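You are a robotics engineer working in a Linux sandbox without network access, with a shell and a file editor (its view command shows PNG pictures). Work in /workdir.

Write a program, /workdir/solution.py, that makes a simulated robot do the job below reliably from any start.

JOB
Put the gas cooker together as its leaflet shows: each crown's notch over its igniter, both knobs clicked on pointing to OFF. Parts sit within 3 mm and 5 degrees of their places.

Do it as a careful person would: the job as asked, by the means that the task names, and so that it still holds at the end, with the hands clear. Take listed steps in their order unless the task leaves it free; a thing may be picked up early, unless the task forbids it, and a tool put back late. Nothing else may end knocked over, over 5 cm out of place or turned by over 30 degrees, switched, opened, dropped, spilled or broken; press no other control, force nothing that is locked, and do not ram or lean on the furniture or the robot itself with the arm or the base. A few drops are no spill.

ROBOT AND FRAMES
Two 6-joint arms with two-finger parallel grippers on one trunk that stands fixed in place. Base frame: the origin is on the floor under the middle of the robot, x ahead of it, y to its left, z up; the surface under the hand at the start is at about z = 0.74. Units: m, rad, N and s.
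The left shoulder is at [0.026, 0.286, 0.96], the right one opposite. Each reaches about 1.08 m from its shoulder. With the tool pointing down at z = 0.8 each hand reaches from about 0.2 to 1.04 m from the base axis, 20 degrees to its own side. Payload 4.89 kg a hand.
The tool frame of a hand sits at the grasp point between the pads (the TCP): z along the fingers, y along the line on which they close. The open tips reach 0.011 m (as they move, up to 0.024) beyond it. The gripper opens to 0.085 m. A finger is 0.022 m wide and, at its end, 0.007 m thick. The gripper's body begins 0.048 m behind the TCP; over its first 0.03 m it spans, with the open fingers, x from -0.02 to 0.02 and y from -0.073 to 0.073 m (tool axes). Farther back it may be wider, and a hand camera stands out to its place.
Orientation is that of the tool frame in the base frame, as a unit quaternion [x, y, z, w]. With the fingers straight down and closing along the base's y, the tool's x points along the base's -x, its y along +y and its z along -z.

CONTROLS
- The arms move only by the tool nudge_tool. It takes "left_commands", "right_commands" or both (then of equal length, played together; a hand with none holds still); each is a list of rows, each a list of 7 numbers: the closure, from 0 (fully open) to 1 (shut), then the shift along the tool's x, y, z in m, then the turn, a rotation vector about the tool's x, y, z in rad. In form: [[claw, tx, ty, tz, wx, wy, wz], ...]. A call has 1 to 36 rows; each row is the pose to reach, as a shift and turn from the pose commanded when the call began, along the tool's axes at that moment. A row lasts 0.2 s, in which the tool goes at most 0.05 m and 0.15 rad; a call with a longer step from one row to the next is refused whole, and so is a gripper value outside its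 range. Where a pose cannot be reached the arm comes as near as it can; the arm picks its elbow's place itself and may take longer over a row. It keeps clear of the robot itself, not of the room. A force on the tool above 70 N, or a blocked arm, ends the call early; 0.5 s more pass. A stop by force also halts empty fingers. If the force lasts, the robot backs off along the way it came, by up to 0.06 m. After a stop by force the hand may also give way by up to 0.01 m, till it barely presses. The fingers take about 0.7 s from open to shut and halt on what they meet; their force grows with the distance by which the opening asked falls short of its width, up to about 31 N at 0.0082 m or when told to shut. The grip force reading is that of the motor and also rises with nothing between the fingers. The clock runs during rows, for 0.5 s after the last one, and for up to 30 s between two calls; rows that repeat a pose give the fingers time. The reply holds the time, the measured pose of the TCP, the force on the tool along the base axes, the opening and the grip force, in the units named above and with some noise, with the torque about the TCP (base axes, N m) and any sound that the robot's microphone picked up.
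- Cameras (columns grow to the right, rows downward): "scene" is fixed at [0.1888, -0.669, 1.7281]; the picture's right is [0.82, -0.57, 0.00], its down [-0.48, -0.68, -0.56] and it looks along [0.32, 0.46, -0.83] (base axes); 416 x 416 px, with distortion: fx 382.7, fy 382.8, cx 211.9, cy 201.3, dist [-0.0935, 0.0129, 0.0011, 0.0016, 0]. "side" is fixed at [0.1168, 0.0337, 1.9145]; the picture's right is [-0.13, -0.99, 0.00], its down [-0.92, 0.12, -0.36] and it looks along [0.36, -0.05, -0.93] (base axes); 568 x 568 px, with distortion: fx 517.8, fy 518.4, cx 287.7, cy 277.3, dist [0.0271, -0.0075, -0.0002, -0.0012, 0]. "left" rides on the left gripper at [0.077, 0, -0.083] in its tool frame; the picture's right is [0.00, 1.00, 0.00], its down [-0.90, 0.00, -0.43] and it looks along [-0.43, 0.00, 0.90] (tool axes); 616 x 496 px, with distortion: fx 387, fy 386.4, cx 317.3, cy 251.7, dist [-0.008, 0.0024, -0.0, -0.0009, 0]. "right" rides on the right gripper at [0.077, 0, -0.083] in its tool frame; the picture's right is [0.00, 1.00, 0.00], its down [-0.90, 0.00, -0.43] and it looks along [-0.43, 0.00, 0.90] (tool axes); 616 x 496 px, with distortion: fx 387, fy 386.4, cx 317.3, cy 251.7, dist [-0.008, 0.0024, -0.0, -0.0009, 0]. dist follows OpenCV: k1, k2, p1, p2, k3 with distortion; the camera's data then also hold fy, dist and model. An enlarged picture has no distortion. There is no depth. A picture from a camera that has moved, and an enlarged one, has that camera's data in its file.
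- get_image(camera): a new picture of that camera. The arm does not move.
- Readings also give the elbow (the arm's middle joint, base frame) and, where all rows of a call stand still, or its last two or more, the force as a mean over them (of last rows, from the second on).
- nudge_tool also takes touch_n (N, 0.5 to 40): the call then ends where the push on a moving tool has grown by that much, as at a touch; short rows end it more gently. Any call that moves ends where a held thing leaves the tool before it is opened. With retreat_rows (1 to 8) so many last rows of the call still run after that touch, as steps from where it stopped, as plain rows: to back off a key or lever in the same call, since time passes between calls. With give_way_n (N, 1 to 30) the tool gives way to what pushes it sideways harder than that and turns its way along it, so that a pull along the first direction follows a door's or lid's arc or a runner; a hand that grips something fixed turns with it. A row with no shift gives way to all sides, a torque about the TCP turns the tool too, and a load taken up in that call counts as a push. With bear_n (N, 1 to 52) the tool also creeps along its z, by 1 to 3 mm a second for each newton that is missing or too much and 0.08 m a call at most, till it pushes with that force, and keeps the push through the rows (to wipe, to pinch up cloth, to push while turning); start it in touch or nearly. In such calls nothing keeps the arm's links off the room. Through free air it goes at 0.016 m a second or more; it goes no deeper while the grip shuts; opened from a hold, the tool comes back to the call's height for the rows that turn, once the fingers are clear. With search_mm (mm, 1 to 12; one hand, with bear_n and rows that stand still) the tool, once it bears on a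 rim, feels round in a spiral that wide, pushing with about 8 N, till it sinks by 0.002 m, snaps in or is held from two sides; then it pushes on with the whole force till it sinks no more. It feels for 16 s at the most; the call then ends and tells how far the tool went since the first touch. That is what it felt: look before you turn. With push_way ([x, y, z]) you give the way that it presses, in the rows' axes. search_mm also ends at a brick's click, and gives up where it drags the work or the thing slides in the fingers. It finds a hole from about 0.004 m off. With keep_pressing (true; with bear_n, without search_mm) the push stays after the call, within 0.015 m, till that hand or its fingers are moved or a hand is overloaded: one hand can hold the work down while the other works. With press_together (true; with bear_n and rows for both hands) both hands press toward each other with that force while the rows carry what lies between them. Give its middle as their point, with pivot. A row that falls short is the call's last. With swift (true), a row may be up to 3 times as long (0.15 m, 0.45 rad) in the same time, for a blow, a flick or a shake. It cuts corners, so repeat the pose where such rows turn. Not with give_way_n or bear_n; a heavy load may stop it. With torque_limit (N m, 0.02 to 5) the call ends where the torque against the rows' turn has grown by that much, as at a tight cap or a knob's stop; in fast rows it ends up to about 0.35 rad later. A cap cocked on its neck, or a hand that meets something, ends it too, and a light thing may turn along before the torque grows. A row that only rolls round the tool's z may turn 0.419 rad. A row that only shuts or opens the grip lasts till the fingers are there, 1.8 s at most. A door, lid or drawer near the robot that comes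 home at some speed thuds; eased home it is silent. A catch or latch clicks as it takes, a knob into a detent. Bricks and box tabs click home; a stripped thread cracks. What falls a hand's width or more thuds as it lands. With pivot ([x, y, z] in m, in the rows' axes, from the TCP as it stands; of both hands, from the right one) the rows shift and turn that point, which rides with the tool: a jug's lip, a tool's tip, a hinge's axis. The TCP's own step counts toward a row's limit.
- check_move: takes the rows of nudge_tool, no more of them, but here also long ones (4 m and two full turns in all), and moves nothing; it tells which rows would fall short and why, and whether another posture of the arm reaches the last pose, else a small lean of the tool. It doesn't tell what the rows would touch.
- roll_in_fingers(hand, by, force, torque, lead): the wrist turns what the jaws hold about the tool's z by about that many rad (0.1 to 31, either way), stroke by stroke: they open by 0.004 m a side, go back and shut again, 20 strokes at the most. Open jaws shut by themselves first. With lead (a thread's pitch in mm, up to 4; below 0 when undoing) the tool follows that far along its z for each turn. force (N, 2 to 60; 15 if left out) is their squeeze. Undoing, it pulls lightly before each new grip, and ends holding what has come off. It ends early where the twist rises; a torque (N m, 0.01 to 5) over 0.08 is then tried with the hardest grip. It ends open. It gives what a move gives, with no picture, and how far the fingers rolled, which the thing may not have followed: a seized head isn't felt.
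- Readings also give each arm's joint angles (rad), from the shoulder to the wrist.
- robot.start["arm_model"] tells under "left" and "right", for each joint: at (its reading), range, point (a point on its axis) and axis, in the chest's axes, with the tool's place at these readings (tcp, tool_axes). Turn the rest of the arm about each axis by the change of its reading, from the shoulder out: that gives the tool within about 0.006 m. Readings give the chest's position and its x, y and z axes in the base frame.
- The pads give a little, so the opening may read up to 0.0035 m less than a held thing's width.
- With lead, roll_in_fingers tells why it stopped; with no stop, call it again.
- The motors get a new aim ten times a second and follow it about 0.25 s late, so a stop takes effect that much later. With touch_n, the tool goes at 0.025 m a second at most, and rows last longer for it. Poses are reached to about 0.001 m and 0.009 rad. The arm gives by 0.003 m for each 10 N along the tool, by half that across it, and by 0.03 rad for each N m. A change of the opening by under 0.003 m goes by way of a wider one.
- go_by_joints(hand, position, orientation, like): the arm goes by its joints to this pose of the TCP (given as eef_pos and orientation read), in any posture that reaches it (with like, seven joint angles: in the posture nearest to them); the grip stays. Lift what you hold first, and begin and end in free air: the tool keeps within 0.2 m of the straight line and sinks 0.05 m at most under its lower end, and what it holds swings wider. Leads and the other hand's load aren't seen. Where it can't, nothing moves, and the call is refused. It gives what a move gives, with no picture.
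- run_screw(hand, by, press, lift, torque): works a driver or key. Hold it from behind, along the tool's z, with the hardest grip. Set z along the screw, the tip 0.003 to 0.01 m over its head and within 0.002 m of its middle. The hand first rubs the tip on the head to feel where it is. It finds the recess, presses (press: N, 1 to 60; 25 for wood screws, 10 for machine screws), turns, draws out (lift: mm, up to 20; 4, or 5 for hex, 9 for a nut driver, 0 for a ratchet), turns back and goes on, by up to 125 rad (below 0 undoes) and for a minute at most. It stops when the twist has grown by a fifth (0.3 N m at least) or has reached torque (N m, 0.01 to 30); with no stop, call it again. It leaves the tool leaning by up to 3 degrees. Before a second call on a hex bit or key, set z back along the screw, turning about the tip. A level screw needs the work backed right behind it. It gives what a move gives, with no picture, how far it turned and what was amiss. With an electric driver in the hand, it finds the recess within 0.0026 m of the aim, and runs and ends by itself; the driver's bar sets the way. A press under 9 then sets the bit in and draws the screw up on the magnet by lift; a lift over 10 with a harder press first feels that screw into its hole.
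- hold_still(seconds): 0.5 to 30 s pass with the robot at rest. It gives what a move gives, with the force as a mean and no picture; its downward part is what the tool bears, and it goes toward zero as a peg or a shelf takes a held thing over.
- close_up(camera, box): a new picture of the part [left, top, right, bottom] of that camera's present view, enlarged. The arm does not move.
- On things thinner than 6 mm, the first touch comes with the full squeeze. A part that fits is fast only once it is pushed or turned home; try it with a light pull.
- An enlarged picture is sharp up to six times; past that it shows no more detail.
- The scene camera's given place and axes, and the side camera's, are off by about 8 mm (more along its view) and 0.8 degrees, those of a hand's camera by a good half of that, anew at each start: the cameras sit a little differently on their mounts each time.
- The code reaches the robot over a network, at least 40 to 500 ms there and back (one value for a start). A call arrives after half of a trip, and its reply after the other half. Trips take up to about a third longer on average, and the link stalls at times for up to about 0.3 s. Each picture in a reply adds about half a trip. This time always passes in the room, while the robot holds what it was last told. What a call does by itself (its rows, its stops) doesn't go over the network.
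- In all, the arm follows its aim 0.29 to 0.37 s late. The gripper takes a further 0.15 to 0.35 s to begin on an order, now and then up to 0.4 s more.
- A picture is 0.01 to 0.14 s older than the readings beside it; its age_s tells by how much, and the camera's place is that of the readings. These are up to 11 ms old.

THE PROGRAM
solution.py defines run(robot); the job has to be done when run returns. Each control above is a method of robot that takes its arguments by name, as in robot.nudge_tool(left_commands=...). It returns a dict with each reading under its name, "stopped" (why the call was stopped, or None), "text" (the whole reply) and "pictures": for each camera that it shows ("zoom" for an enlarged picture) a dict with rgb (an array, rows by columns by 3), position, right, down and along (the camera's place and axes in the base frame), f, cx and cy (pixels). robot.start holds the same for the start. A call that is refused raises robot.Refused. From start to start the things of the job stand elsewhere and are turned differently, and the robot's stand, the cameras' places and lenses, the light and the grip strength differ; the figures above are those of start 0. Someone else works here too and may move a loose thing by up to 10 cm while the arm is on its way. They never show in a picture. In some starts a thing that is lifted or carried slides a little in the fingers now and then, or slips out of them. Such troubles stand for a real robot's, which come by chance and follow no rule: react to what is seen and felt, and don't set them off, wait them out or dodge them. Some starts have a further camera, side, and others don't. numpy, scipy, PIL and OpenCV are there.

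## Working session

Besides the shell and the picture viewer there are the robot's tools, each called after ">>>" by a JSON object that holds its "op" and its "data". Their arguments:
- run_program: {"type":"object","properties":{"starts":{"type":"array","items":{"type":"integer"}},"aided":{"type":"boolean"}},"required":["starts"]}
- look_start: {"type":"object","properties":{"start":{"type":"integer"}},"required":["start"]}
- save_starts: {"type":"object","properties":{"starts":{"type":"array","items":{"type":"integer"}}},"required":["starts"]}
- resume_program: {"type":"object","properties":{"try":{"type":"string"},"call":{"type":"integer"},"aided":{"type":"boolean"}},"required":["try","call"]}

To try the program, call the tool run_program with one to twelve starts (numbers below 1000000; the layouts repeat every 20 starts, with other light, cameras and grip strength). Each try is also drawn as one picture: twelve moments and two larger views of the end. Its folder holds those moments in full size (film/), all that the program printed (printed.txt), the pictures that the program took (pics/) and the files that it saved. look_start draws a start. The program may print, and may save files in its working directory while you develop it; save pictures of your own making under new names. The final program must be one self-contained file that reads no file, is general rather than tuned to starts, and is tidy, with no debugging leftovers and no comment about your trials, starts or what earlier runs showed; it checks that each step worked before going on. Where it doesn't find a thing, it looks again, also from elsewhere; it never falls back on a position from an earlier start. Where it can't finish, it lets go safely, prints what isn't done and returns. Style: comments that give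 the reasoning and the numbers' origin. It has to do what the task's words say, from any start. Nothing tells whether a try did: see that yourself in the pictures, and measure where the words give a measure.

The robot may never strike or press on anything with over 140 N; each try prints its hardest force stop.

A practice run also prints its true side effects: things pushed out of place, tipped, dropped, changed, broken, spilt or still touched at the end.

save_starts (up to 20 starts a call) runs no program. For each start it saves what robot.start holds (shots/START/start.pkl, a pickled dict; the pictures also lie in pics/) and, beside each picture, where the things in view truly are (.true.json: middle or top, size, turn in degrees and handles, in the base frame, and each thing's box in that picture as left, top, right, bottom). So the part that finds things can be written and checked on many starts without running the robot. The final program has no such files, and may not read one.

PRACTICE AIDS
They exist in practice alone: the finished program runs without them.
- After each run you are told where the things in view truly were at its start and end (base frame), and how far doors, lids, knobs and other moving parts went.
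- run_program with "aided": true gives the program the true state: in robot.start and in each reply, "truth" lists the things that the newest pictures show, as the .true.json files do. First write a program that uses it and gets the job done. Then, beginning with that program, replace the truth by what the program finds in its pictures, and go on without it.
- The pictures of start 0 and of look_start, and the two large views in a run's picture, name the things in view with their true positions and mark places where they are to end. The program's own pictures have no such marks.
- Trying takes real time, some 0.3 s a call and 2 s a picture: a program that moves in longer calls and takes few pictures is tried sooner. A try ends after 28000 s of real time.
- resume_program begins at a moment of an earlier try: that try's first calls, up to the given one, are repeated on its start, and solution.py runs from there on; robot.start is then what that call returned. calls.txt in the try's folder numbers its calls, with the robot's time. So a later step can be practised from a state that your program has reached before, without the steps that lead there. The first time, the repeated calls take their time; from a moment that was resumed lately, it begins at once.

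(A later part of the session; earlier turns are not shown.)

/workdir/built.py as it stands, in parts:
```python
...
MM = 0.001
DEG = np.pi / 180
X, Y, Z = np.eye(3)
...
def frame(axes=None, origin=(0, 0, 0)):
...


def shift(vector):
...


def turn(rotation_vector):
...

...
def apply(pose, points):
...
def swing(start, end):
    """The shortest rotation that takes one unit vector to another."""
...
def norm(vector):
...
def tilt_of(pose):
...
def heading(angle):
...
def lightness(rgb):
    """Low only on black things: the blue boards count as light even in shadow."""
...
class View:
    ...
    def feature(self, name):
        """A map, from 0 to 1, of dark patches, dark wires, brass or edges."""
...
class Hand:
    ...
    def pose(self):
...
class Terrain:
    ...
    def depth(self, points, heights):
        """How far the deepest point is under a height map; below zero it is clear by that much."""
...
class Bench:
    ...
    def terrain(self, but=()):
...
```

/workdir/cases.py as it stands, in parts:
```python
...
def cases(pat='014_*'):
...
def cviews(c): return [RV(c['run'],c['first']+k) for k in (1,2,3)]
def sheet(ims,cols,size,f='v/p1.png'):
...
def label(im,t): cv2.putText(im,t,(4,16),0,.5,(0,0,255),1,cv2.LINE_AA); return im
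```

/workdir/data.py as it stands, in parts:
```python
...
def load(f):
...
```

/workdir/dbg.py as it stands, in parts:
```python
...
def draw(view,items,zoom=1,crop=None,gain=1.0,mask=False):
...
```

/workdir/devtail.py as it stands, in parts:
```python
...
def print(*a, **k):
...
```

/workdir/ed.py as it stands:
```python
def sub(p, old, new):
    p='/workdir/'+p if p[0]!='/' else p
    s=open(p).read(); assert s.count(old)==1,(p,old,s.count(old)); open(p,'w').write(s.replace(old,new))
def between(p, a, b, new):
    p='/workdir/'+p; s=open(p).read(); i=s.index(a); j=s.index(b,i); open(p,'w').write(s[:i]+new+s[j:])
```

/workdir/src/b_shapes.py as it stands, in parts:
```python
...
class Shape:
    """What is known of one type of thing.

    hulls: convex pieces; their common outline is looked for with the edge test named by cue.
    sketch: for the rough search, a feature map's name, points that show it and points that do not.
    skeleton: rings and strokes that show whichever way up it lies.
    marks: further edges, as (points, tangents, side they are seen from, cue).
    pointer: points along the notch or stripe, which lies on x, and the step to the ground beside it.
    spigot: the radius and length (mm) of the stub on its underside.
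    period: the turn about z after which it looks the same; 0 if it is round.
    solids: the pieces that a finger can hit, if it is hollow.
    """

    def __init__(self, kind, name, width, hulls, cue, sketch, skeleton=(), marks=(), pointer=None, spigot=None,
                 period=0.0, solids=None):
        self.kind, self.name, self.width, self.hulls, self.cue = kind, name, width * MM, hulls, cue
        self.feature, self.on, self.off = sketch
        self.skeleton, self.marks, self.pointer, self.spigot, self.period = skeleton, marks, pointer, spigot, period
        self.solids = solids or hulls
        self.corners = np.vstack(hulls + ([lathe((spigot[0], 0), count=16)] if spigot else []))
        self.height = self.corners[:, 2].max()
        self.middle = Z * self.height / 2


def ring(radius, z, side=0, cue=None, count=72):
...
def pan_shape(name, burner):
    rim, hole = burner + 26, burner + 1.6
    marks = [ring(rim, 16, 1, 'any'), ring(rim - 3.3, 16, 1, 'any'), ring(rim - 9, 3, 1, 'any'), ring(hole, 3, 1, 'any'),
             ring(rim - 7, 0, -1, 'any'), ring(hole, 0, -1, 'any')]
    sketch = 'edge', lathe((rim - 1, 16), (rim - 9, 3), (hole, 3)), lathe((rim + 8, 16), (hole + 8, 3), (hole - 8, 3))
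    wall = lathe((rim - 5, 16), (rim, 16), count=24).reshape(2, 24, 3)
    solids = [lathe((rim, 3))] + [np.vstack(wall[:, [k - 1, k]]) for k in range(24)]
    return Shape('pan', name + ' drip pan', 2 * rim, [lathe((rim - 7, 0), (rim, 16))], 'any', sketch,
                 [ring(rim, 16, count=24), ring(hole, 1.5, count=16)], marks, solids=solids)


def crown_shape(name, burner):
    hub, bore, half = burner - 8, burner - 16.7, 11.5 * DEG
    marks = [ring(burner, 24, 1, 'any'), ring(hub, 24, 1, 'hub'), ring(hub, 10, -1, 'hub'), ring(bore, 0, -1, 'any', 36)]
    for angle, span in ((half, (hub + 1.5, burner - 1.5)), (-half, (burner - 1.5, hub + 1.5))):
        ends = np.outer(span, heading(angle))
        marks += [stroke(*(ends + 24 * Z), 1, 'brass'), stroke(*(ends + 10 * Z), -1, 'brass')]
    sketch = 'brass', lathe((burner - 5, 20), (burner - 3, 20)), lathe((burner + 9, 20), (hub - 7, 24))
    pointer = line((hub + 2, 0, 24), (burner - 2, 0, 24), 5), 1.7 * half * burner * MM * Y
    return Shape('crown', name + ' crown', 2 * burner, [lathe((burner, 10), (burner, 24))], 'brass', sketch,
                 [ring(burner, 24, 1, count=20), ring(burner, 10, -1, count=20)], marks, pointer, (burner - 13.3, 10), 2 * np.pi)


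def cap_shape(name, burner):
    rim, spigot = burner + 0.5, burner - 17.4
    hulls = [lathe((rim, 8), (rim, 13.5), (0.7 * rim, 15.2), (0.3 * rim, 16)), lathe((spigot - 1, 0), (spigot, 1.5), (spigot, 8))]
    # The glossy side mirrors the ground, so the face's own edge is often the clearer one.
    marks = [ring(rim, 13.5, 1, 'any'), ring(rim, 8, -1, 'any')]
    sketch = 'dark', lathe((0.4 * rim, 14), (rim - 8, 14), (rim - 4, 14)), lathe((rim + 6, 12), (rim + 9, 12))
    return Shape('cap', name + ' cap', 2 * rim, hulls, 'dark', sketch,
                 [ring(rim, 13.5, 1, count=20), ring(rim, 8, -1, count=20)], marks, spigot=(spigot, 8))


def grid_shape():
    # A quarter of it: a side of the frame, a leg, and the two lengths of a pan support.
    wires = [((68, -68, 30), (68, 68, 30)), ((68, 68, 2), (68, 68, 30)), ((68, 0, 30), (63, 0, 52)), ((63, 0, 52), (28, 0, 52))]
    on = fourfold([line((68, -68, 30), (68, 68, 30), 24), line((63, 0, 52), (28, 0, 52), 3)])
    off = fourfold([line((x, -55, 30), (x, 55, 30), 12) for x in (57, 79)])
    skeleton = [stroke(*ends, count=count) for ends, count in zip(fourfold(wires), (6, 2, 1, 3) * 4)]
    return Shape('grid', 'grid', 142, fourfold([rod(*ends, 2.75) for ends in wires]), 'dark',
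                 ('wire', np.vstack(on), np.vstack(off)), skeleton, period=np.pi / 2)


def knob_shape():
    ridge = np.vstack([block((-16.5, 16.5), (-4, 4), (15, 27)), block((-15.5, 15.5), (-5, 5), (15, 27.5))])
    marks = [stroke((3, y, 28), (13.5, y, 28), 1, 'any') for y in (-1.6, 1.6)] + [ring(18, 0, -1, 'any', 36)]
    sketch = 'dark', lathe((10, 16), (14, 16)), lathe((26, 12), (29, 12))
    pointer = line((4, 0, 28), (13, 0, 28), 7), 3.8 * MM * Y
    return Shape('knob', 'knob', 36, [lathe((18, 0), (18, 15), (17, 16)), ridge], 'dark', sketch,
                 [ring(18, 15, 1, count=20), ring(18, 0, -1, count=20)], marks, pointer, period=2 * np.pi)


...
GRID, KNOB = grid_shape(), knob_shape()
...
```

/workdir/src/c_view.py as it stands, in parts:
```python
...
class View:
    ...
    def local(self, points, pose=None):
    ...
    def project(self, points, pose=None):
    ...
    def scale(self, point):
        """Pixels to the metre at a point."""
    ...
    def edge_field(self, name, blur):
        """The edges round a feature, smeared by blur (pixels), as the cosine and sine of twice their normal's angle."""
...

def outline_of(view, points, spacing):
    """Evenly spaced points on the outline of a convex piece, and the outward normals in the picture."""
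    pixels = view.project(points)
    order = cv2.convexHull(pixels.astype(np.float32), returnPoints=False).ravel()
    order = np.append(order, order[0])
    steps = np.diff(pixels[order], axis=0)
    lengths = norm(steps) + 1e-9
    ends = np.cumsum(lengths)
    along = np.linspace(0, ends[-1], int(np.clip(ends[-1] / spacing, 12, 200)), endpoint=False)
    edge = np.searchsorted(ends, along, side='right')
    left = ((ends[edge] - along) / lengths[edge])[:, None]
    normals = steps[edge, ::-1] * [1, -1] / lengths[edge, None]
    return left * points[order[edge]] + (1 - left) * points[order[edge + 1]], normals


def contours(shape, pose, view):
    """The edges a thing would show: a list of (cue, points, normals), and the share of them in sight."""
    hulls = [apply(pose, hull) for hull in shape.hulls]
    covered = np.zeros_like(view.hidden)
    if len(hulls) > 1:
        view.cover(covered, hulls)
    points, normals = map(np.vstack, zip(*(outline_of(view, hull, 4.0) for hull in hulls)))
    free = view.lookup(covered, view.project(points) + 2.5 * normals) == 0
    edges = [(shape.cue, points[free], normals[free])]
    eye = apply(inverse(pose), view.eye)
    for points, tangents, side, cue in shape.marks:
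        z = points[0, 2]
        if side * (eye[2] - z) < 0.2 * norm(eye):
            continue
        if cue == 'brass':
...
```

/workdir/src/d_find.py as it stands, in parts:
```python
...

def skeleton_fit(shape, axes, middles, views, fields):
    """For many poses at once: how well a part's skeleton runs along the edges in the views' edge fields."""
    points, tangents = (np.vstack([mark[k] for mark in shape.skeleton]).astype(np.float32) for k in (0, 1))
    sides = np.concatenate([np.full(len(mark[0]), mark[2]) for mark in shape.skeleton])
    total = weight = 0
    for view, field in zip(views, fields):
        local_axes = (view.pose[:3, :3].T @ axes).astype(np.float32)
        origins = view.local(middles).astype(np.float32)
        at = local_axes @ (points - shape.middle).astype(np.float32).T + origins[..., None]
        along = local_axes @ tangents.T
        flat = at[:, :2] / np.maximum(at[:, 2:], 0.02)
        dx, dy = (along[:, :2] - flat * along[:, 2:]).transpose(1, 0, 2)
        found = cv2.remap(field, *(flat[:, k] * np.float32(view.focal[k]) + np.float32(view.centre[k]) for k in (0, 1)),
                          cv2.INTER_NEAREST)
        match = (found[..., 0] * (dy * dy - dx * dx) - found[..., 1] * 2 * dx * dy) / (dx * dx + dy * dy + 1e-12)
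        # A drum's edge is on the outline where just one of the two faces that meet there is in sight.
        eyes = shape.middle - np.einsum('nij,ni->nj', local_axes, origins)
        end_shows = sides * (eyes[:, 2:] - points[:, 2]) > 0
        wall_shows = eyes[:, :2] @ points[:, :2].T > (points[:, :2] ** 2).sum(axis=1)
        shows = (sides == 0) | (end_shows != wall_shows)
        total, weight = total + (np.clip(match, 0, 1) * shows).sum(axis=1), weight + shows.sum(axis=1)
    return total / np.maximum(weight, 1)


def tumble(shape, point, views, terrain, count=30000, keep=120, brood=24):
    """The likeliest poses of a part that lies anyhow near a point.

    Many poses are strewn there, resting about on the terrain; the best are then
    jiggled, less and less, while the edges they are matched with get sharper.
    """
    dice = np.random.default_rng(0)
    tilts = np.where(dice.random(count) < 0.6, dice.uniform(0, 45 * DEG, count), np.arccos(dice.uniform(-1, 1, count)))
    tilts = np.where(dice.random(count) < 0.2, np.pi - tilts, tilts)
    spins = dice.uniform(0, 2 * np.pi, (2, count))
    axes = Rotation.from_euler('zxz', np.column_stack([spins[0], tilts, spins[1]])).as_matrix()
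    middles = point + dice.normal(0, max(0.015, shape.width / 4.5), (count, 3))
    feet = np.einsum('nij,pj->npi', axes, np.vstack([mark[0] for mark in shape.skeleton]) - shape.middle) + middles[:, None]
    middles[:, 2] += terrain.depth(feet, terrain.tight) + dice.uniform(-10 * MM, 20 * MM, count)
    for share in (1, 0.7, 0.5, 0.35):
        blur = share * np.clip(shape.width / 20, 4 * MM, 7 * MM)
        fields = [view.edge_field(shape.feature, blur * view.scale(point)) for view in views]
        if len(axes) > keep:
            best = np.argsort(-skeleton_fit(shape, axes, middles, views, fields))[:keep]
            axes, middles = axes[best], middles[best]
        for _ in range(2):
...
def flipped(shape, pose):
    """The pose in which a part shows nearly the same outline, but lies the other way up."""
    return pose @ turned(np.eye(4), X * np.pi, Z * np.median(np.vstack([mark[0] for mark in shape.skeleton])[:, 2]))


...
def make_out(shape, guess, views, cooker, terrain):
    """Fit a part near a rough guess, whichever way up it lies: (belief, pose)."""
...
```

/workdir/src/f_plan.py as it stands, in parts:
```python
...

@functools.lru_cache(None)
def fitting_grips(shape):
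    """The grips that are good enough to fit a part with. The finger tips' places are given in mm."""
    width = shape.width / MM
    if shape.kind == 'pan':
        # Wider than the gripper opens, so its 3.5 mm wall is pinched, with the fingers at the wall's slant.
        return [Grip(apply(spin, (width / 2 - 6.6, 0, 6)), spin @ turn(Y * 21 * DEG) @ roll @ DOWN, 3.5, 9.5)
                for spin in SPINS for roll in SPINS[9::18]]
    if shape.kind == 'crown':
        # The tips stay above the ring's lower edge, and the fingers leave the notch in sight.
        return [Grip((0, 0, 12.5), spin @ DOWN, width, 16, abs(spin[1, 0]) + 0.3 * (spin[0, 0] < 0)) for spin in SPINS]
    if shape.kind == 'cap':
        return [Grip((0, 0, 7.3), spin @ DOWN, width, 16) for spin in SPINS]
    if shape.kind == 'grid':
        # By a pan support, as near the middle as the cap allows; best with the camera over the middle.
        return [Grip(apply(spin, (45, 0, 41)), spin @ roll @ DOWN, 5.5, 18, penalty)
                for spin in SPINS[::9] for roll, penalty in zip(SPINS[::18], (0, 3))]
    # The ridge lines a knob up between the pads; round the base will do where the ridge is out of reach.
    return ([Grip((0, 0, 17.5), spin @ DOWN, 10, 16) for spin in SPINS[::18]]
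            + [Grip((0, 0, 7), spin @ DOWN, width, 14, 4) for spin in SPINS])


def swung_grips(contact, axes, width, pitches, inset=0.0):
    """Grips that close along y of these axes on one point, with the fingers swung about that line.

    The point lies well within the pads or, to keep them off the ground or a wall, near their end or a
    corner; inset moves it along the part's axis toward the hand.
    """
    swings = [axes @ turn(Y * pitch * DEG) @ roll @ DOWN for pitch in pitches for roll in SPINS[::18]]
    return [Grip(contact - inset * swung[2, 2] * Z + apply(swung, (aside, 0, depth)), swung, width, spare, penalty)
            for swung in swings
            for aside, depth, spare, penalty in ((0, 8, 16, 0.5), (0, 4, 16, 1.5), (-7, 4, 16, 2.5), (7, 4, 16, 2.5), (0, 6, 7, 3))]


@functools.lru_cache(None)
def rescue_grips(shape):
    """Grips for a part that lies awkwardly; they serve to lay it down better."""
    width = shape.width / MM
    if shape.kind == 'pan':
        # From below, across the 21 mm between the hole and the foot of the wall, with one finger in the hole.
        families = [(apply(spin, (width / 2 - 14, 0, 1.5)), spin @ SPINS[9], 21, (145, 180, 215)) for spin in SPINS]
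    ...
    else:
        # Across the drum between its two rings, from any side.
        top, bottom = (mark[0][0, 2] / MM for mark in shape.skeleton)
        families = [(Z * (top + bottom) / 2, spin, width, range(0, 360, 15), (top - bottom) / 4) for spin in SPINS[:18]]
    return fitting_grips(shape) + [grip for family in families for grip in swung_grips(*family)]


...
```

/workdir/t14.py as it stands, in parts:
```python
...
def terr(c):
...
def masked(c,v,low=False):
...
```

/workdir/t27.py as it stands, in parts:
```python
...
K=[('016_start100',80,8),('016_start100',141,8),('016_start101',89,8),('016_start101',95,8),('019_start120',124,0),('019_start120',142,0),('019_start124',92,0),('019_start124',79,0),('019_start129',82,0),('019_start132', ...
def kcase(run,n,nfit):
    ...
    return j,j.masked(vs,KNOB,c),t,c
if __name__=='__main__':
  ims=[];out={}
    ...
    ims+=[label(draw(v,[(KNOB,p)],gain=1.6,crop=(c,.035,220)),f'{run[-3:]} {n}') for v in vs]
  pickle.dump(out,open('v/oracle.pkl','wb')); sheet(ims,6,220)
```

View /workdir/v/p1.png

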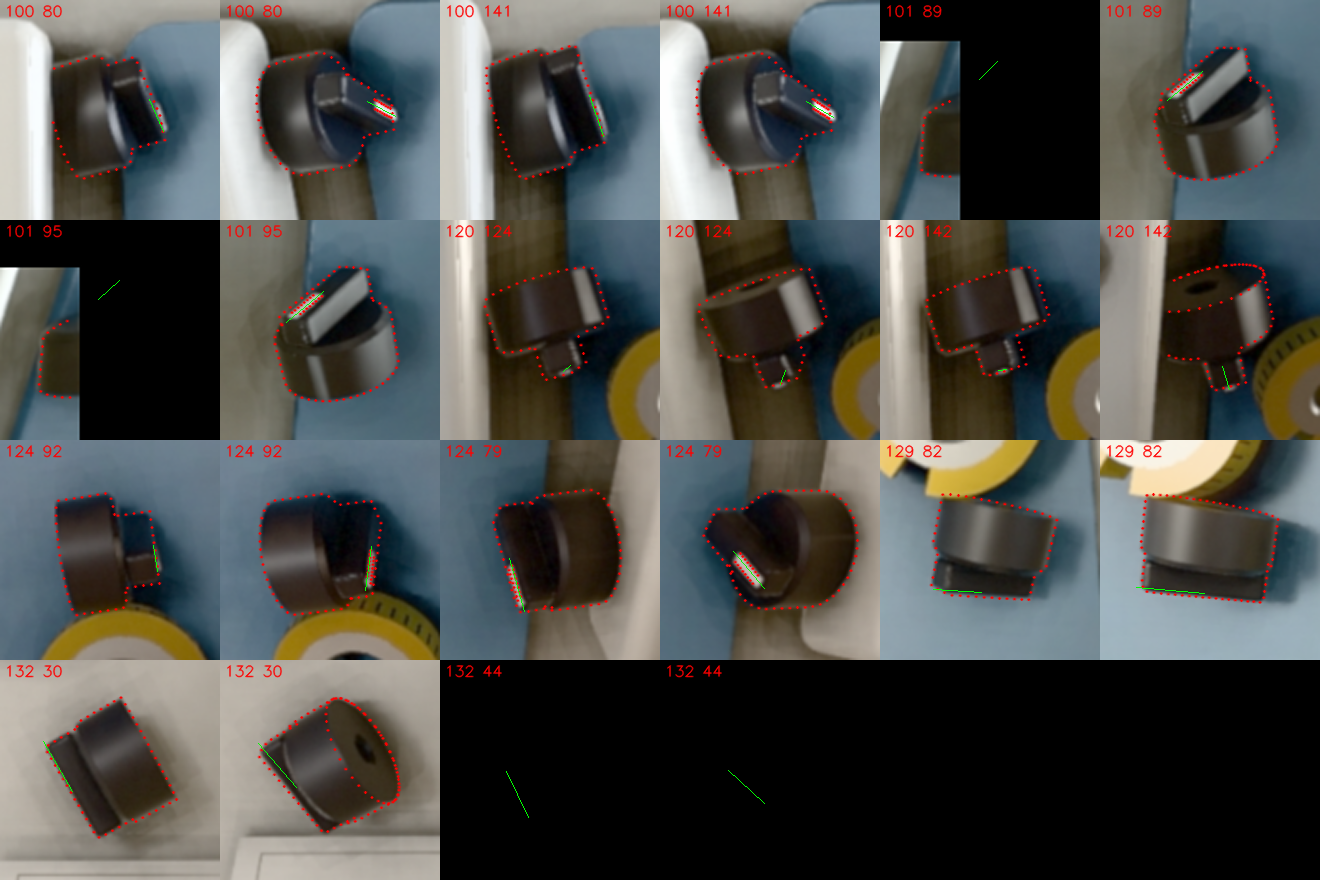

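```bash
cd /workdir && cp -r src src_v2 && grep -n "skeleton" src/*.py | cut -c1-170 && cat > e1.py <<'E'
from ed import *
sub('src/c_view.py', '''def outline_of(view, points, spacing):
    """Evenly spaced points on the outline of a convex piece, and the outward normals in the picture."""
    pixels = view.project(points)
''', '''def outline_of(points, pixels, spacing):
    """Evenly spaced points on the outline of a convex piece, and the outward normals in the picture."""
''')
sub('src/c_view.py', 'outline_of(view, hull, 4.0)', 'outline_of(hull, view.project(hull), 4.0)')
between('src/d_find.py', 'def skeleton_fit(', 'def tumble(', '''@functools.lru_cache(None)
def silhouettes(shape, count=500, size=36):
    """A part's outline from many directions in its own frame: the directions, and points and tangents for each."""
    if shape.skeleton:
        return Z[None], *(np.vstack([mark[k] for mark in shape.skeleton])[None] for k in (0, 1))
    # The golden angle (2.4 rad) spreads them evenly over the sphere.
    heights = np.linspace(-1, 1, count)
    directions = heading(np.arange(count) * 2.4) * np.sqrt(1 - heights ** 2)[:, None] + heights[:, None] * Z
    outlines = []
    for direction in directions:
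        plane = turn(swing(Z, direction))[:3, :2]
        points, normals = map(np.vstack, zip(*(outline_of(hull, hull @ plane / MM, 1.0) for hull in shape.hulls)))
        beyond = points @ plane + 0.5 * MM * normals
        free = np.flatnonzero(np.all([spatial.Delaunay(hull @ plane).find_simplex(beyond) < 0 for hull in shape.hulls], axis=0))
        free = free[np.arange(size) * len(free) // size]
        outlines.append((points[free], np.cross(direction, normals[free] @ plane.T)))
    return directions, *map(np.array, zip(*outlines))


def outline_fit(shape, axes, middles, views, fields):
    """For many poses at once: how well (0 to 1) a part's outline runs along the edges in the views' edge fields."""
    directions, points, tangents = (table.astype(np.float32) for table in silhouettes(shape))
    points -= shape.middle
    total = 0
    for view, field in zip(views, fields):
        local_axes = (view.pose[:3, :3].T @ axes).astype(np.float32)
        origins = view.local(middles).astype(np.float32)
        side = (np.einsum('nij,ni->nj', local_axes, -origins) @ directions.T).argmax(axis=1)
        at = local_axes @ points[side].transpose(0, 2, 1) + origins[..., None]
        along = local_axes @ tangents[side].transpose(0, 2, 1)
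        flat = at[:, :2] / np.maximum(at[:, 2:], 0.02)
        dx, dy = (along[:, :2] - flat * along[:, 2:]).transpose(1, 0, 2)
        found = cv2.remap(field, *(flat[:, k] * np.float32(view.focal[k]) + np.float32(view.centre[k]) for k in (0, 1)),
                          cv2.INTER_NEAREST)
        match = (found[..., 0] * (dy * dy - dx * dx) - found[..., 1] * 2 * dx * dy) / (dx * dx + dy * dy + 1e-12)
        total = total + np.clip(match, 0, 1).mean(axis=1)
    return total / len(views)


''')
s=open('src/d_find.py').read().replace('skeleton_fit(','outline_fit('); open('src/d_find.py','w').write(s)
sub('src/d_find.py', "np.vstack([mark[0] for mark in shape.skeleton]) - shape.middle) + middles", "shape.corners[::len(shape.corners) // 40] - shape.middle) + middles")
sub('src/d_find.py', "Z * np.median(np.vstack([mark[0] for mark in shape.skeleton])[:, 2]))", "Z * np.mean(shape.drum))")
sub('src/f_plan.py', '''        # Across the drum between its two rings, from any side.
        top, bottom = (mark[0][0, 2] / MM for mark in shape.skeleton)
''', '''        # Across the drum, from any side.
        bottom, top = shape.drum / MM
''')
sub('src/b_shapes.py', "    skeleton: rings and strokes that show whichever way up it lies.\n", "    skeleton: of a pan or grid, rings and strokes that show whichever way up it lies.\n    drum: the heights between which its widest piece lies.\n")
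sub('src/b_shapes.py', "sketch, skeleton=(), marks=(), pointer=None, spigot=None,\n                 period=0.0, solids=None):", "sketch, drum=(0, 0), marks=(), pointer=None, spigot=None,\n                 period=0.0, skeleton=(), solids=None):")
sub('src/b_shapes.py', "        self.solids = solids or hulls\n", "        self.drum, self.solids = np.array(drum) * MM, solids or hulls\n")
sub('src/b_shapes.py', "[ring(rim, 16, count=24), ring(hole, 1.5, count=16)], marks, solids=solids)", "(16, 16), marks, skeleton=[ring(rim, 16, count=24), ring(hole, 1.5, count=16)], solids=solids)")
sub('src/b_shapes.py', "[ring(burner, 24, 1, count=20), ring(burner, 10, -1, count=20)], marks", "(10, 24), marks")
sub('src/b_shapes.py', "sketch,\n                 [ring(rim, 13.5, 1, count=20), ring(rim, 8, -1, count=20)], marks", "sketch, (8, 13.5), marks")
sub('src/b_shapes.py', "np.vstack(off)), skeleton, period=np.pi / 2)", "np.vstack(off)), (30, 30), period=np.pi / 2, skeleton=skeleton)")
sub('src/b_shapes.py', "[ring(18, 15, 1, count=20), ring(18, 0, -1, count=20)], marks", "(0, 15), marks")
E
python3 e1.py; cat > t28.py <<'E'
from t27 import *
out=pickle.load(open('v/oracle.pkl','rb'))
t0=time.time(); silhouettes(KNOB); print(time.time()-t0)
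rng=np.random.default_rng(0)
for run,n,nfit in K[:-1]:
    j,vs,t,c=kcase(run,n,nfit); p=out[run,n]; g=c+[*rng.normal(0,.005,2),0]
    f=[v.edge_field('dark',.35*4*MM*v.scale(c)) for v in vs]; t0=time.time()
    rs=tumble(KNOB,g,vs,j.terrain()); t1=time.time()
    sc=lambda r: outline_fit(KNOB,r[None,:3,:3],apply(r,KNOB.middle)[None],vs,f)[0]
    m2,p2=make_out(KNOB,shift(g-KNOB.middle),vs,j.cooker,j.terrain())
    print(run[-3:],n,'true %.2f |'%sc(p),' '.join('%.2f/%d/%d'%(sc(r),norm(apply(r,KNOB.middle)-c)*1000,np.arccos(min(r[:3,2]@p[:3,2],1))/DEG) for r in rs[:6]),'| %.2f err %.1f %.0f  t %.1f %.1f'%(m2,norm(apply(p2,KNOB.middle)-c)*1000,np.arccos(min(p2[:3,2]@p[:3,2],1))/DEG,t1-t0,time.time()-t1),flush=True)
E
python3 t28.py
```

```text
src/b_shapes.py:14:    skeleton: rings and strokes that show whichever way up it lies.
src/b_shapes.py:22:    def __init__(self, kind, name, width, hulls, cue, sketch, skeleton=(), marks=(), pointer=None, spigot=None,
src/b_shapes.py:26:        self.skeleton, self.marks, self.pointer, self.spigot, self.period = skeleton, marks, pointer, spigot, period
src/b_shapes.py:84:    skeleton = [stroke(*ends, count=count) for ends, count in zip(fourfold(wires), (6, 2, 1, 3) * 4)]
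src/b_shapes.py:86:                 ('wire', np.vstack(on), np.vstack(off)), skeleton, period=np.pi / 2)
src/d_find.py:193:def skeleton_fit(shape, axes, middles, views, fields):
src/d_find.py:194:    """For many poses at once: how well a part's skeleton runs along the edges in the views' edge fields."""
src/d_find.py:195:    points, tangents = (np.vstack([mark[k] for mark in shape.skeleton]).astype(np.float32) for k in (0, 1))
src/d_find.py:196:    sides = np.concatenate([np.full(len(mark[0]), mark[2]) for mark in shape.skeleton])
src/d_find.py:229:    feet = np.einsum('nij,pj->npi', axes, np.vstack([mark[0] for mark in shape.skeleton]) - shape.middle) + middles[:, None]
src/d_find.py:235:            best = np.argsort(-skeleton_fit(shape, axes, middles, views, fields))[:keep]
src/d_find.py:242:            scores = skeleton_fit(shape, axes, middles, views, fields).reshape(brood, keep)
src/d_find.py:254:    return pose @ turned(np.eye(4), X * np.pi, Z * np.median(np.vstack([mark[0] for mark in shape.skeleton])[:, 2]))
src/d_find.py:275:        # The skeleton leaves open which way up it is, and how a knob's ridge runs.
src/f_plan.py:97:        top, bottom = (mark[0][0, 2] / MM for mark in shape.skeleton)
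1.0283515453338623
100 80 true 0.68 | 0.69/14/126 0.67/5/53 0.67/8/102 0.66/13/107 0.66/5/94 0.66/0/85 | 0.37 err 5.7 62  t 1.8 4.5
100 141 true 0.71 | 0.71/11/57 0.71/7/87 0.71/7/158 0.69/3/83 0.69/5/101 0.69/13/76 | 0.37 err 4.5 67  t 1.4 3.3
101 89 true 0.54 | 0.48/1/23 0.48/16/113 0.47/10/13 0.47/25/113 0.47/7/95 0.46/5/62 | 0.58 err 0.8 0  t 1.5 4.8
101 95 true 0.53 | 0.52/8/73 0.50/26/115 0.48/4/22 0.47/6/115 0.47/20/139 0.47/18/65 | 0.56 err 0.5 0  t 2.2 3.5
120 124 true 0.57 | 0.72/45/120 0.69/45/100 0.67/48/76 0.65/47/92 0.64/49/74 0.63/50/61 | 0.20 err 51.2 107  t 1.9 3.8
120 142 true 0.51 | 0.77/44/114 0.75/42/60 0.75/49/63 0.73/54/67 0.73/46/117 0.72/44/82 | 0.19 err 39.2 94  t 2.6 4.6
124 92 true 0.80 | 0.71/6/74 0.70/7/35 0.70/12/88 0.69/6/72 0.69/1/17 0.68/6/102 | 0.58 err 1.1 2  t 2.2 4.6
124 79 true 0.89 | 0.81/3/12 0.80/5/98 0.79/5/109 0.78/1/76 0.78/10/149 0.75/4/6 | 0.62 err 0.6 0  t 4.5 5.7
129 82 true 0.85 | 0.74/6/97 0.73/17/98 0.73/29/81 0.73/12/139 0.72/12/100 0.71/6/92 | 0.56 err 1.2 13  t 3.1 3.4
132 30 true 0.93 | 0.92/5/55 0.88/2/83 0.88/5/93 0.87/9/42 0.87/6/91 0.87/6/102 | 0.37 err 6.6 40  t 2.2 4.9
```

```bash
cd /workdir && cat > t29.py <<'E'
from t27 import *
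from cases import *
import t14
out=pickle.load(open('v/oracle.pkl','rb'))
DATA=[]
for run,n,nfit in K[:-1]:
    j,vs,t,c=kcase(run,n,nfit); DATA.append((f'{run[-3:]}/{n}',KNOB,vs,c,t['tilt'],j.cooker,j.terrain(),out[run,n]))
for k,c in enumerate(cases()):
    if k!=16 and c['truth']['tilt']>15 and c['shape'].width<.07: DATA.append((f'c{k}',c['shape'],[t14.masked(c,v) for v in cviews(c)[:2]],c['c'],c['truth']['tilt'],c['cooker'],t14.terr(c),None))
if __name__=='__main__':
  ims=[]
  for name,s,vs,c,*_ in DATA:
    if s.cue!='dark' or name in('100/141','101/95','120/142'): continue
    for v in vs[1:]:
        ims.append(label(draw(v,[],gain=1.6,crop=(c,.045,160)),name)); w=copy.copy(v); w.rgb=np.repeat(v.feature('dark')[...,None]*255,3,2); ims.append(draw(w,[],crop=(c,.045,160),mask=False))
  sheet(ims,8,160)
E
python3 t29.py
```

```text
(no output)
```

View /workdir/v/p1.png

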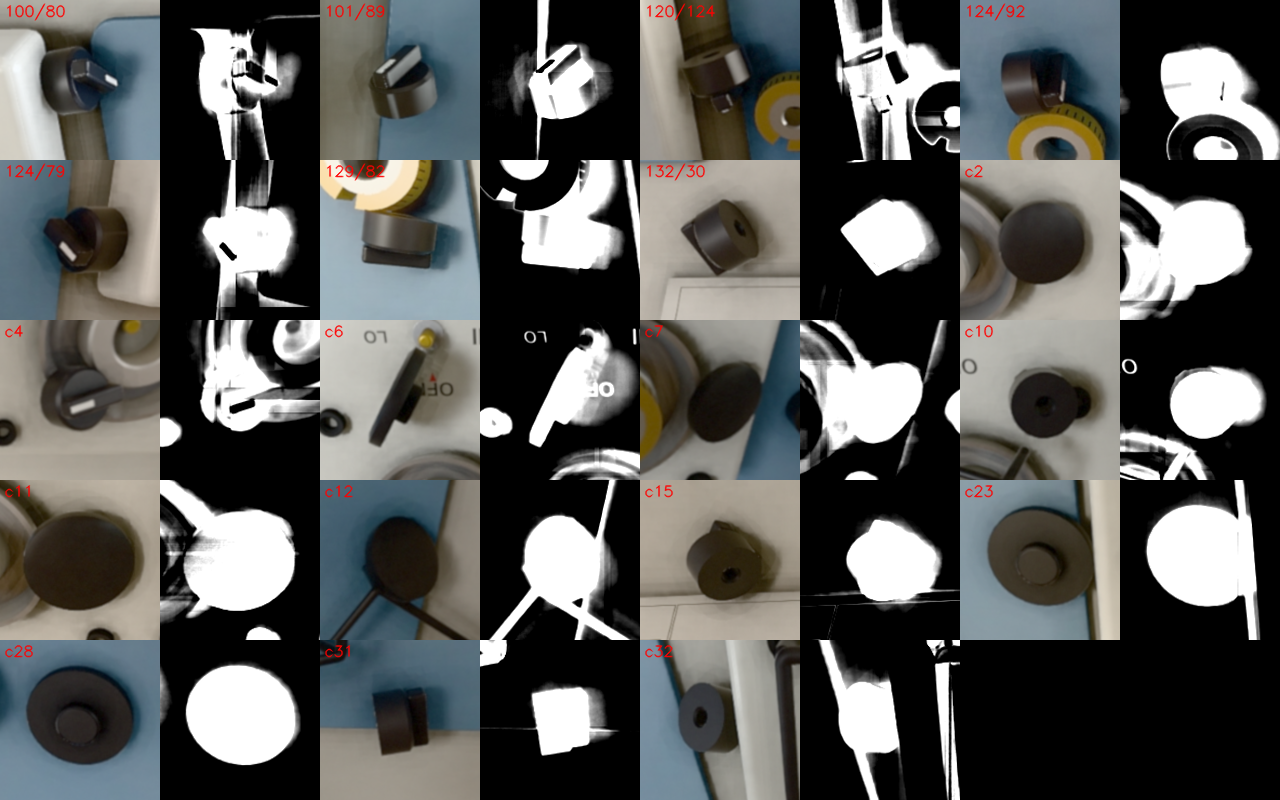

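```bash
cd /workdir && cat > t30.py <<'E'
from t29 import *
import built
def signed_field(self,name,blur):
    down,right=np.gradient(np.log(cv2.GaussianBlur(lightness(self.rgb),(0,0),1.0)+8))
    g=np.dstack([right,down]); n=norm(g)
    w=np.clip(n/SAT-0.3,0,1)*(self.blocked==0)
    return cv2.GaussianBlur((g*(w/(n+1e-9))[...,None]).astype(np.float32),(0,0),blur)*max(blur*2.5/3,1)
def fitfn(shape,axes,middles,views,fields):
    directions, points, tangents = (table.astype(np.float32) for table in silhouettes(shape))
    points -= shape.middle
    total = 0
    for view, field in zip(views, fields):
        local_axes = (view.pose[:3, :3].T @ axes).astype(np.float32)
        origins = view.local(middles).astype(np.float32)
        side = (np.einsum('nij,ni->nj', local_axes, -origins) @ directions.T).argmax(axis=1)
        at = local_axes @ points[side].transpose(0, 2, 1) + origins[..., None]
        along = local_axes @ tangents[side].transpose(0, 2, 1)
        flat = at[:, :2] / np.maximum(at[:, 2:], 0.02)
        dx, dy = (along[:, :2] - flat * along[:, 2:]).transpose(1, 0, 2)
        found = cv2.remap(field, *(flat[:, k] * np.float32(view.focal[k]) + np.float32(view.centre[k]) for k in (0, 1)), cv2.INTER_NEAREST)
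        u = (found[..., 0] * (dy * dy - dx * dx) - found[..., 1] * 2 * dx * dy) / (dx * dx + dy * dy + 1e-12)
        s = (-found[..., 2] * dy + found[..., 3] * dx) / np.sqrt(dx * dx + dy * dy + 1e-12)
        total = total + ((1-W)*np.clip(u, 0, 1)+W*np.clip(s,LO,1)).mean(axis=1)
    return total / len(views)
def tumble2(shape, point, views, terrain, count=15000, keep=120, brood=24):
    dice = np.random.default_rng(0)
    def strew(middles):
        tilts = np.where(dice.random(count) < 0.4, dice.uniform(0, 45 * DEG, count), np.arccos(dice.uniform(-1, 1, count)))
        tilts = np.where(dice.random(count) < 0.2, np.pi - tilts, tilts)
        spins = dice.uniform(0, 2 * np.pi, (2, count))
        axes = Rotation.from_euler('zxz', np.column_stack([spins[0], tilts, spins[1]])).as_matrix()
        return axes,middles
    axes,middles=strew(point + dice.normal(0, max(0.015, shape.width / 4.5), (count, 3)))
    feet = np.einsum('nij,pj->npi', axes, shape.corners[::len(shape.corners) // 40] - shape.middle) + middles[:, None]
    middles[:, 2] += terrain.depth(feet, terrain.tight) + dice.uniform(-10 * MM, 20 * MM, count)
    for share in (1, 0.7, 0.5, 0.35):
        blur = share * np.clip(shape.width / 20, 4 * MM, 7 * MM)
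        fields = [np.dstack([view.edge_field(shape.feature, blur * view.scale(point)),signed_field(view,0,blur * view.scale(point))]) for view in views]
        if len(axes) > keep:
            best = np.argsort(-fitfn(shape, axes, middles, views, fields))[:keep]
            axes, middles = axes[best], middles[best]
        if share==0.7 and REDRAW:
            top=np.argsort(-scores.max(axis=0))[:keep//2]
            a,m=strew(middles[dice.choice(top,count)]+dice.normal(0,(.002,.002,.003),(count,3)))
            best=np.argsort(-fitfn(shape,a,m,views,fields))[:keep//2]
            axes,middles=np.concatenate([axes[top],a[best]]),np.concatenate([middles[top],m[best]])
        for _ in range(ITER):
            sizes = np.linspace(0, blur, brood)[:, None, None]
            jolts = (sizes * dice.normal(0, 2.4 / shape.width, (brood, keep, 3))).reshape(-1, 3)
            axes = Rotation.from_rotvec(jolts).as_matrix() @ np.tile(axes, (brood, 1, 1))
            middles = (middles + sizes * dice.normal(0, JIT, (brood, keep, 3))).reshape(-1, 3)
            scores = fitfn(shape, axes, middles, views, fields).reshape(brood, keep)
            best = scores.argmax(axis=0) * keep + np.arange(keep)
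            axes, middles = axes[best], middles[best]
    distinct = []
    for k in np.argsort(-scores.max(axis=0)):
        if all(norm(middles[k] - middles[j]) > 0.01 or abs(axes[k, :, 2] @ axes[j, :, 2]) < np.cos(15 * DEG) for j in distinct):
            distinct.append(k)
    return [frame(axes[k], middles[k]) @ shift(-shape.middle) for k in distinct[:8]]
def trial():
    rng=np.random.default_rng(0); res=[]
    for name,s,vs,c,tilt,ck,T,p in DATA:
        if s.cue!='dark': continue
        rs=tumble2(s,c+[*rng.normal(0,.005,2),0],vs,T)
        def ok(r):
            if norm(apply(r,s.middle)-c)>.006: return False
            if p is not None: return r[:3,2]@p[:3,2]>np.cos(20*DEG)
            return min(abs(tilt_of(r)/DEG-tilt),abs(180-tilt_of(r)/DEG-tilt) if s is not KNOB else 99)<15
        res.append(next((str(k) for k,r in enumerate(rs) if ok(r)),'-'))
    return ' '.join(res)
print([d[0] for d in DATA if d[1].cue=='dark'])
for W,LO,SAT,REDRAW,ITER,JIT in eval(sys.argv[1]):
    t0=time.time(); print(W,LO,SAT,REDRAW,ITER,JIT,trial(),'%.0fs'%(time.time()-t0),flush=True)
E
python3 t30.py "[(0,0,.06,1,3,(.5,.5,1)),(1,0,.06,1,3,(.5,.5,1)),(.5,0,.06,1,3,(.5,.5,1))]" > v/a.txt & python3 t30.py "[(1,0,.06,0,3,(.5,.5,1)),(1,0,.12,1,3,(.5,.5,1)),(.7,-.5,.06,1,3,(.5,.5,1))]"; wait; cat v/a.txt
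```

```text
['100/80', '100/141', '101/89', '101/95', '120/124', '120/142', '124/92', '124/79', '129/82', '132/30', 'c2', 'c4', 'c6', 'c7', 'c10', 'c11', 'c12', 'c15', 'c23', 'c28', 'c31', 'c32']
1 0 0.06 0 3 (0.5, 0.5, 1) - - 0 0 - - 1 - - 0 1 4 0 0 - 2 0 - 0 0 0 - 111s
1 0 0.12 1 3 (0.5, 0.5, 1) 0 - 0 0 - - 0 0 6 0 0 0 0 0 0 0 0 0 0 0 0 4 56s
0.7 -0.5 0.06 1 3 (0.5, 0.5, 1) - 1 0 0 - - 0 0 - 0 0 0 0 0 - 0 0 1 0 0 0 5 48s
['100/80', '100/141', '101/89', '101/95', '120/124', '120/142', '124/92', '124/79', '129/82', '132/30', 'c2', 'c4', 'c6', 'c7', 'c10', 'c11', 'c12', 'c15', 'c23', 'c28', 'c31', 'c32']
0 0 0.06 1 3 (0.5, 0.5, 1) 0 0 0 0 - - 0 0 - - 0 0 0 0 5 - 0 - 0 0 0 4 128s
1 0 0.06 1 3 (0.5, 0.5, 1) - - 0 - - - - 0 - 0 1 4 0 0 5 0 0 1 0 0 0 6 53s
0.5 0 0.06 1 3 (0.5, 0.5, 1) 0 0 0 0 - - 0 0 - - 0 0 0 0 - 0 0 - 0 0 0 6 44s
```

```bash
cd /workdir && export OMP_NUM_THREADS=1 OPENBLAS_NUM_THREADS=1; sed -i 's/        total = total + ((1-W)/        total = total + ((1-W)/; s/    return total \/ len(views)/    return total \/ len(views) - PEN*(norm((middles-POINT[0])[:,:2])\/shape.width)**2/; s/    dice = np.random.default_rng(0)/    dice = np.random.default_rng(0); POINT[0]=point/; s/^import built/import built; POINT=[0]/; s/for W,LO,SAT,REDRAW,ITER,JIT in/for W,LO,SAT,PEN,REDRAW,ITER,JIT in/; s/print(W,LO,SAT,/print(W,LO,SAT,PEN,/' t30.py
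python3 t30.py "[(1,0,.2,.15,1,3,(.5,.5,1)),(.7,0,.12,.15,1,3,(.5,.5,1)),(1,0,.12,.15,1,3,(.5,.5,1)),(.7,0,.2,.15,1,3,(.5,.5,1))]" > v/a.txt & python3 t30.py "[(1,0,.3,.15,1,3,(.5,.5,1)),(1,-.5,.15,.15,1,3,(.5,.5,1)),(.5,0,.15,.15,1,3,(.5,.5,1)),(.7,0,.15,.15,1,5,(.4,.4,.8))]"; wait; tail -n +2 v/a.txt
```

```text
['100/80', '100/141', '101/89', '101/95', '120/124', '120/142', '124/92', '124/79', '129/82', '132/30', 'c2', 'c4', 'c6', 'c7', 'c10', 'c11', 'c12', 'c15', 'c23', 'c28', 'c31', 'c32']
1 0 0.3 0.15 1 3 (0.5, 0.5, 1) 0 1 0 0 - - 0 0 - 0 1 0 0 0 0 0 0 0 0 - 0 2 40s
1 -0.5 0.15 0.15 1 3 (0.5, 0.5, 1) 0 0 0 0 - - 0 0 - 0 0 2 0 0 0 0 0 0 0 0 0 3 35s
0.5 0 0.15 0.15 1 3 (0.5, 0.5, 1) 0 0 0 0 - - 0 0 - 0 0 0 0 0 0 0 0 0 0 0 0 4 39s
0.7 0 0.15 0.15 1 5 (0.4, 0.4, 0.8) 1 0 0 0 - - 0 0 0 0 0 0 0 0 0 0 0 0 0 0 0 4 42s
1 0 0.2 0.15 1 3 (0.5, 0.5, 1) - - 0 0 - - 0 0 - 0 0 1 0 0 0 1 0 0 0 0 0 0 40s
0.7 0 0.12 0.15 1 3 (0.5, 0.5, 1) 0 - 0 0 - - 0 0 - 0 0 0 0 0 0 - 0 0 0 0 0 4 32s
1 0 0.12 0.15 1 3 (0.5, 0.5, 1) 0 0 0 0 - - 0 0 - 0 0 0 0 0 0 0 0 - 0 0 0 4 40s
0.7 0 0.2 0.15 1 3 (0.5, 0.5, 1) 2 0 0 0 - - 0 0 - 0 0 0 0 0 0 0 0 0 0 0 0 2 33s
```

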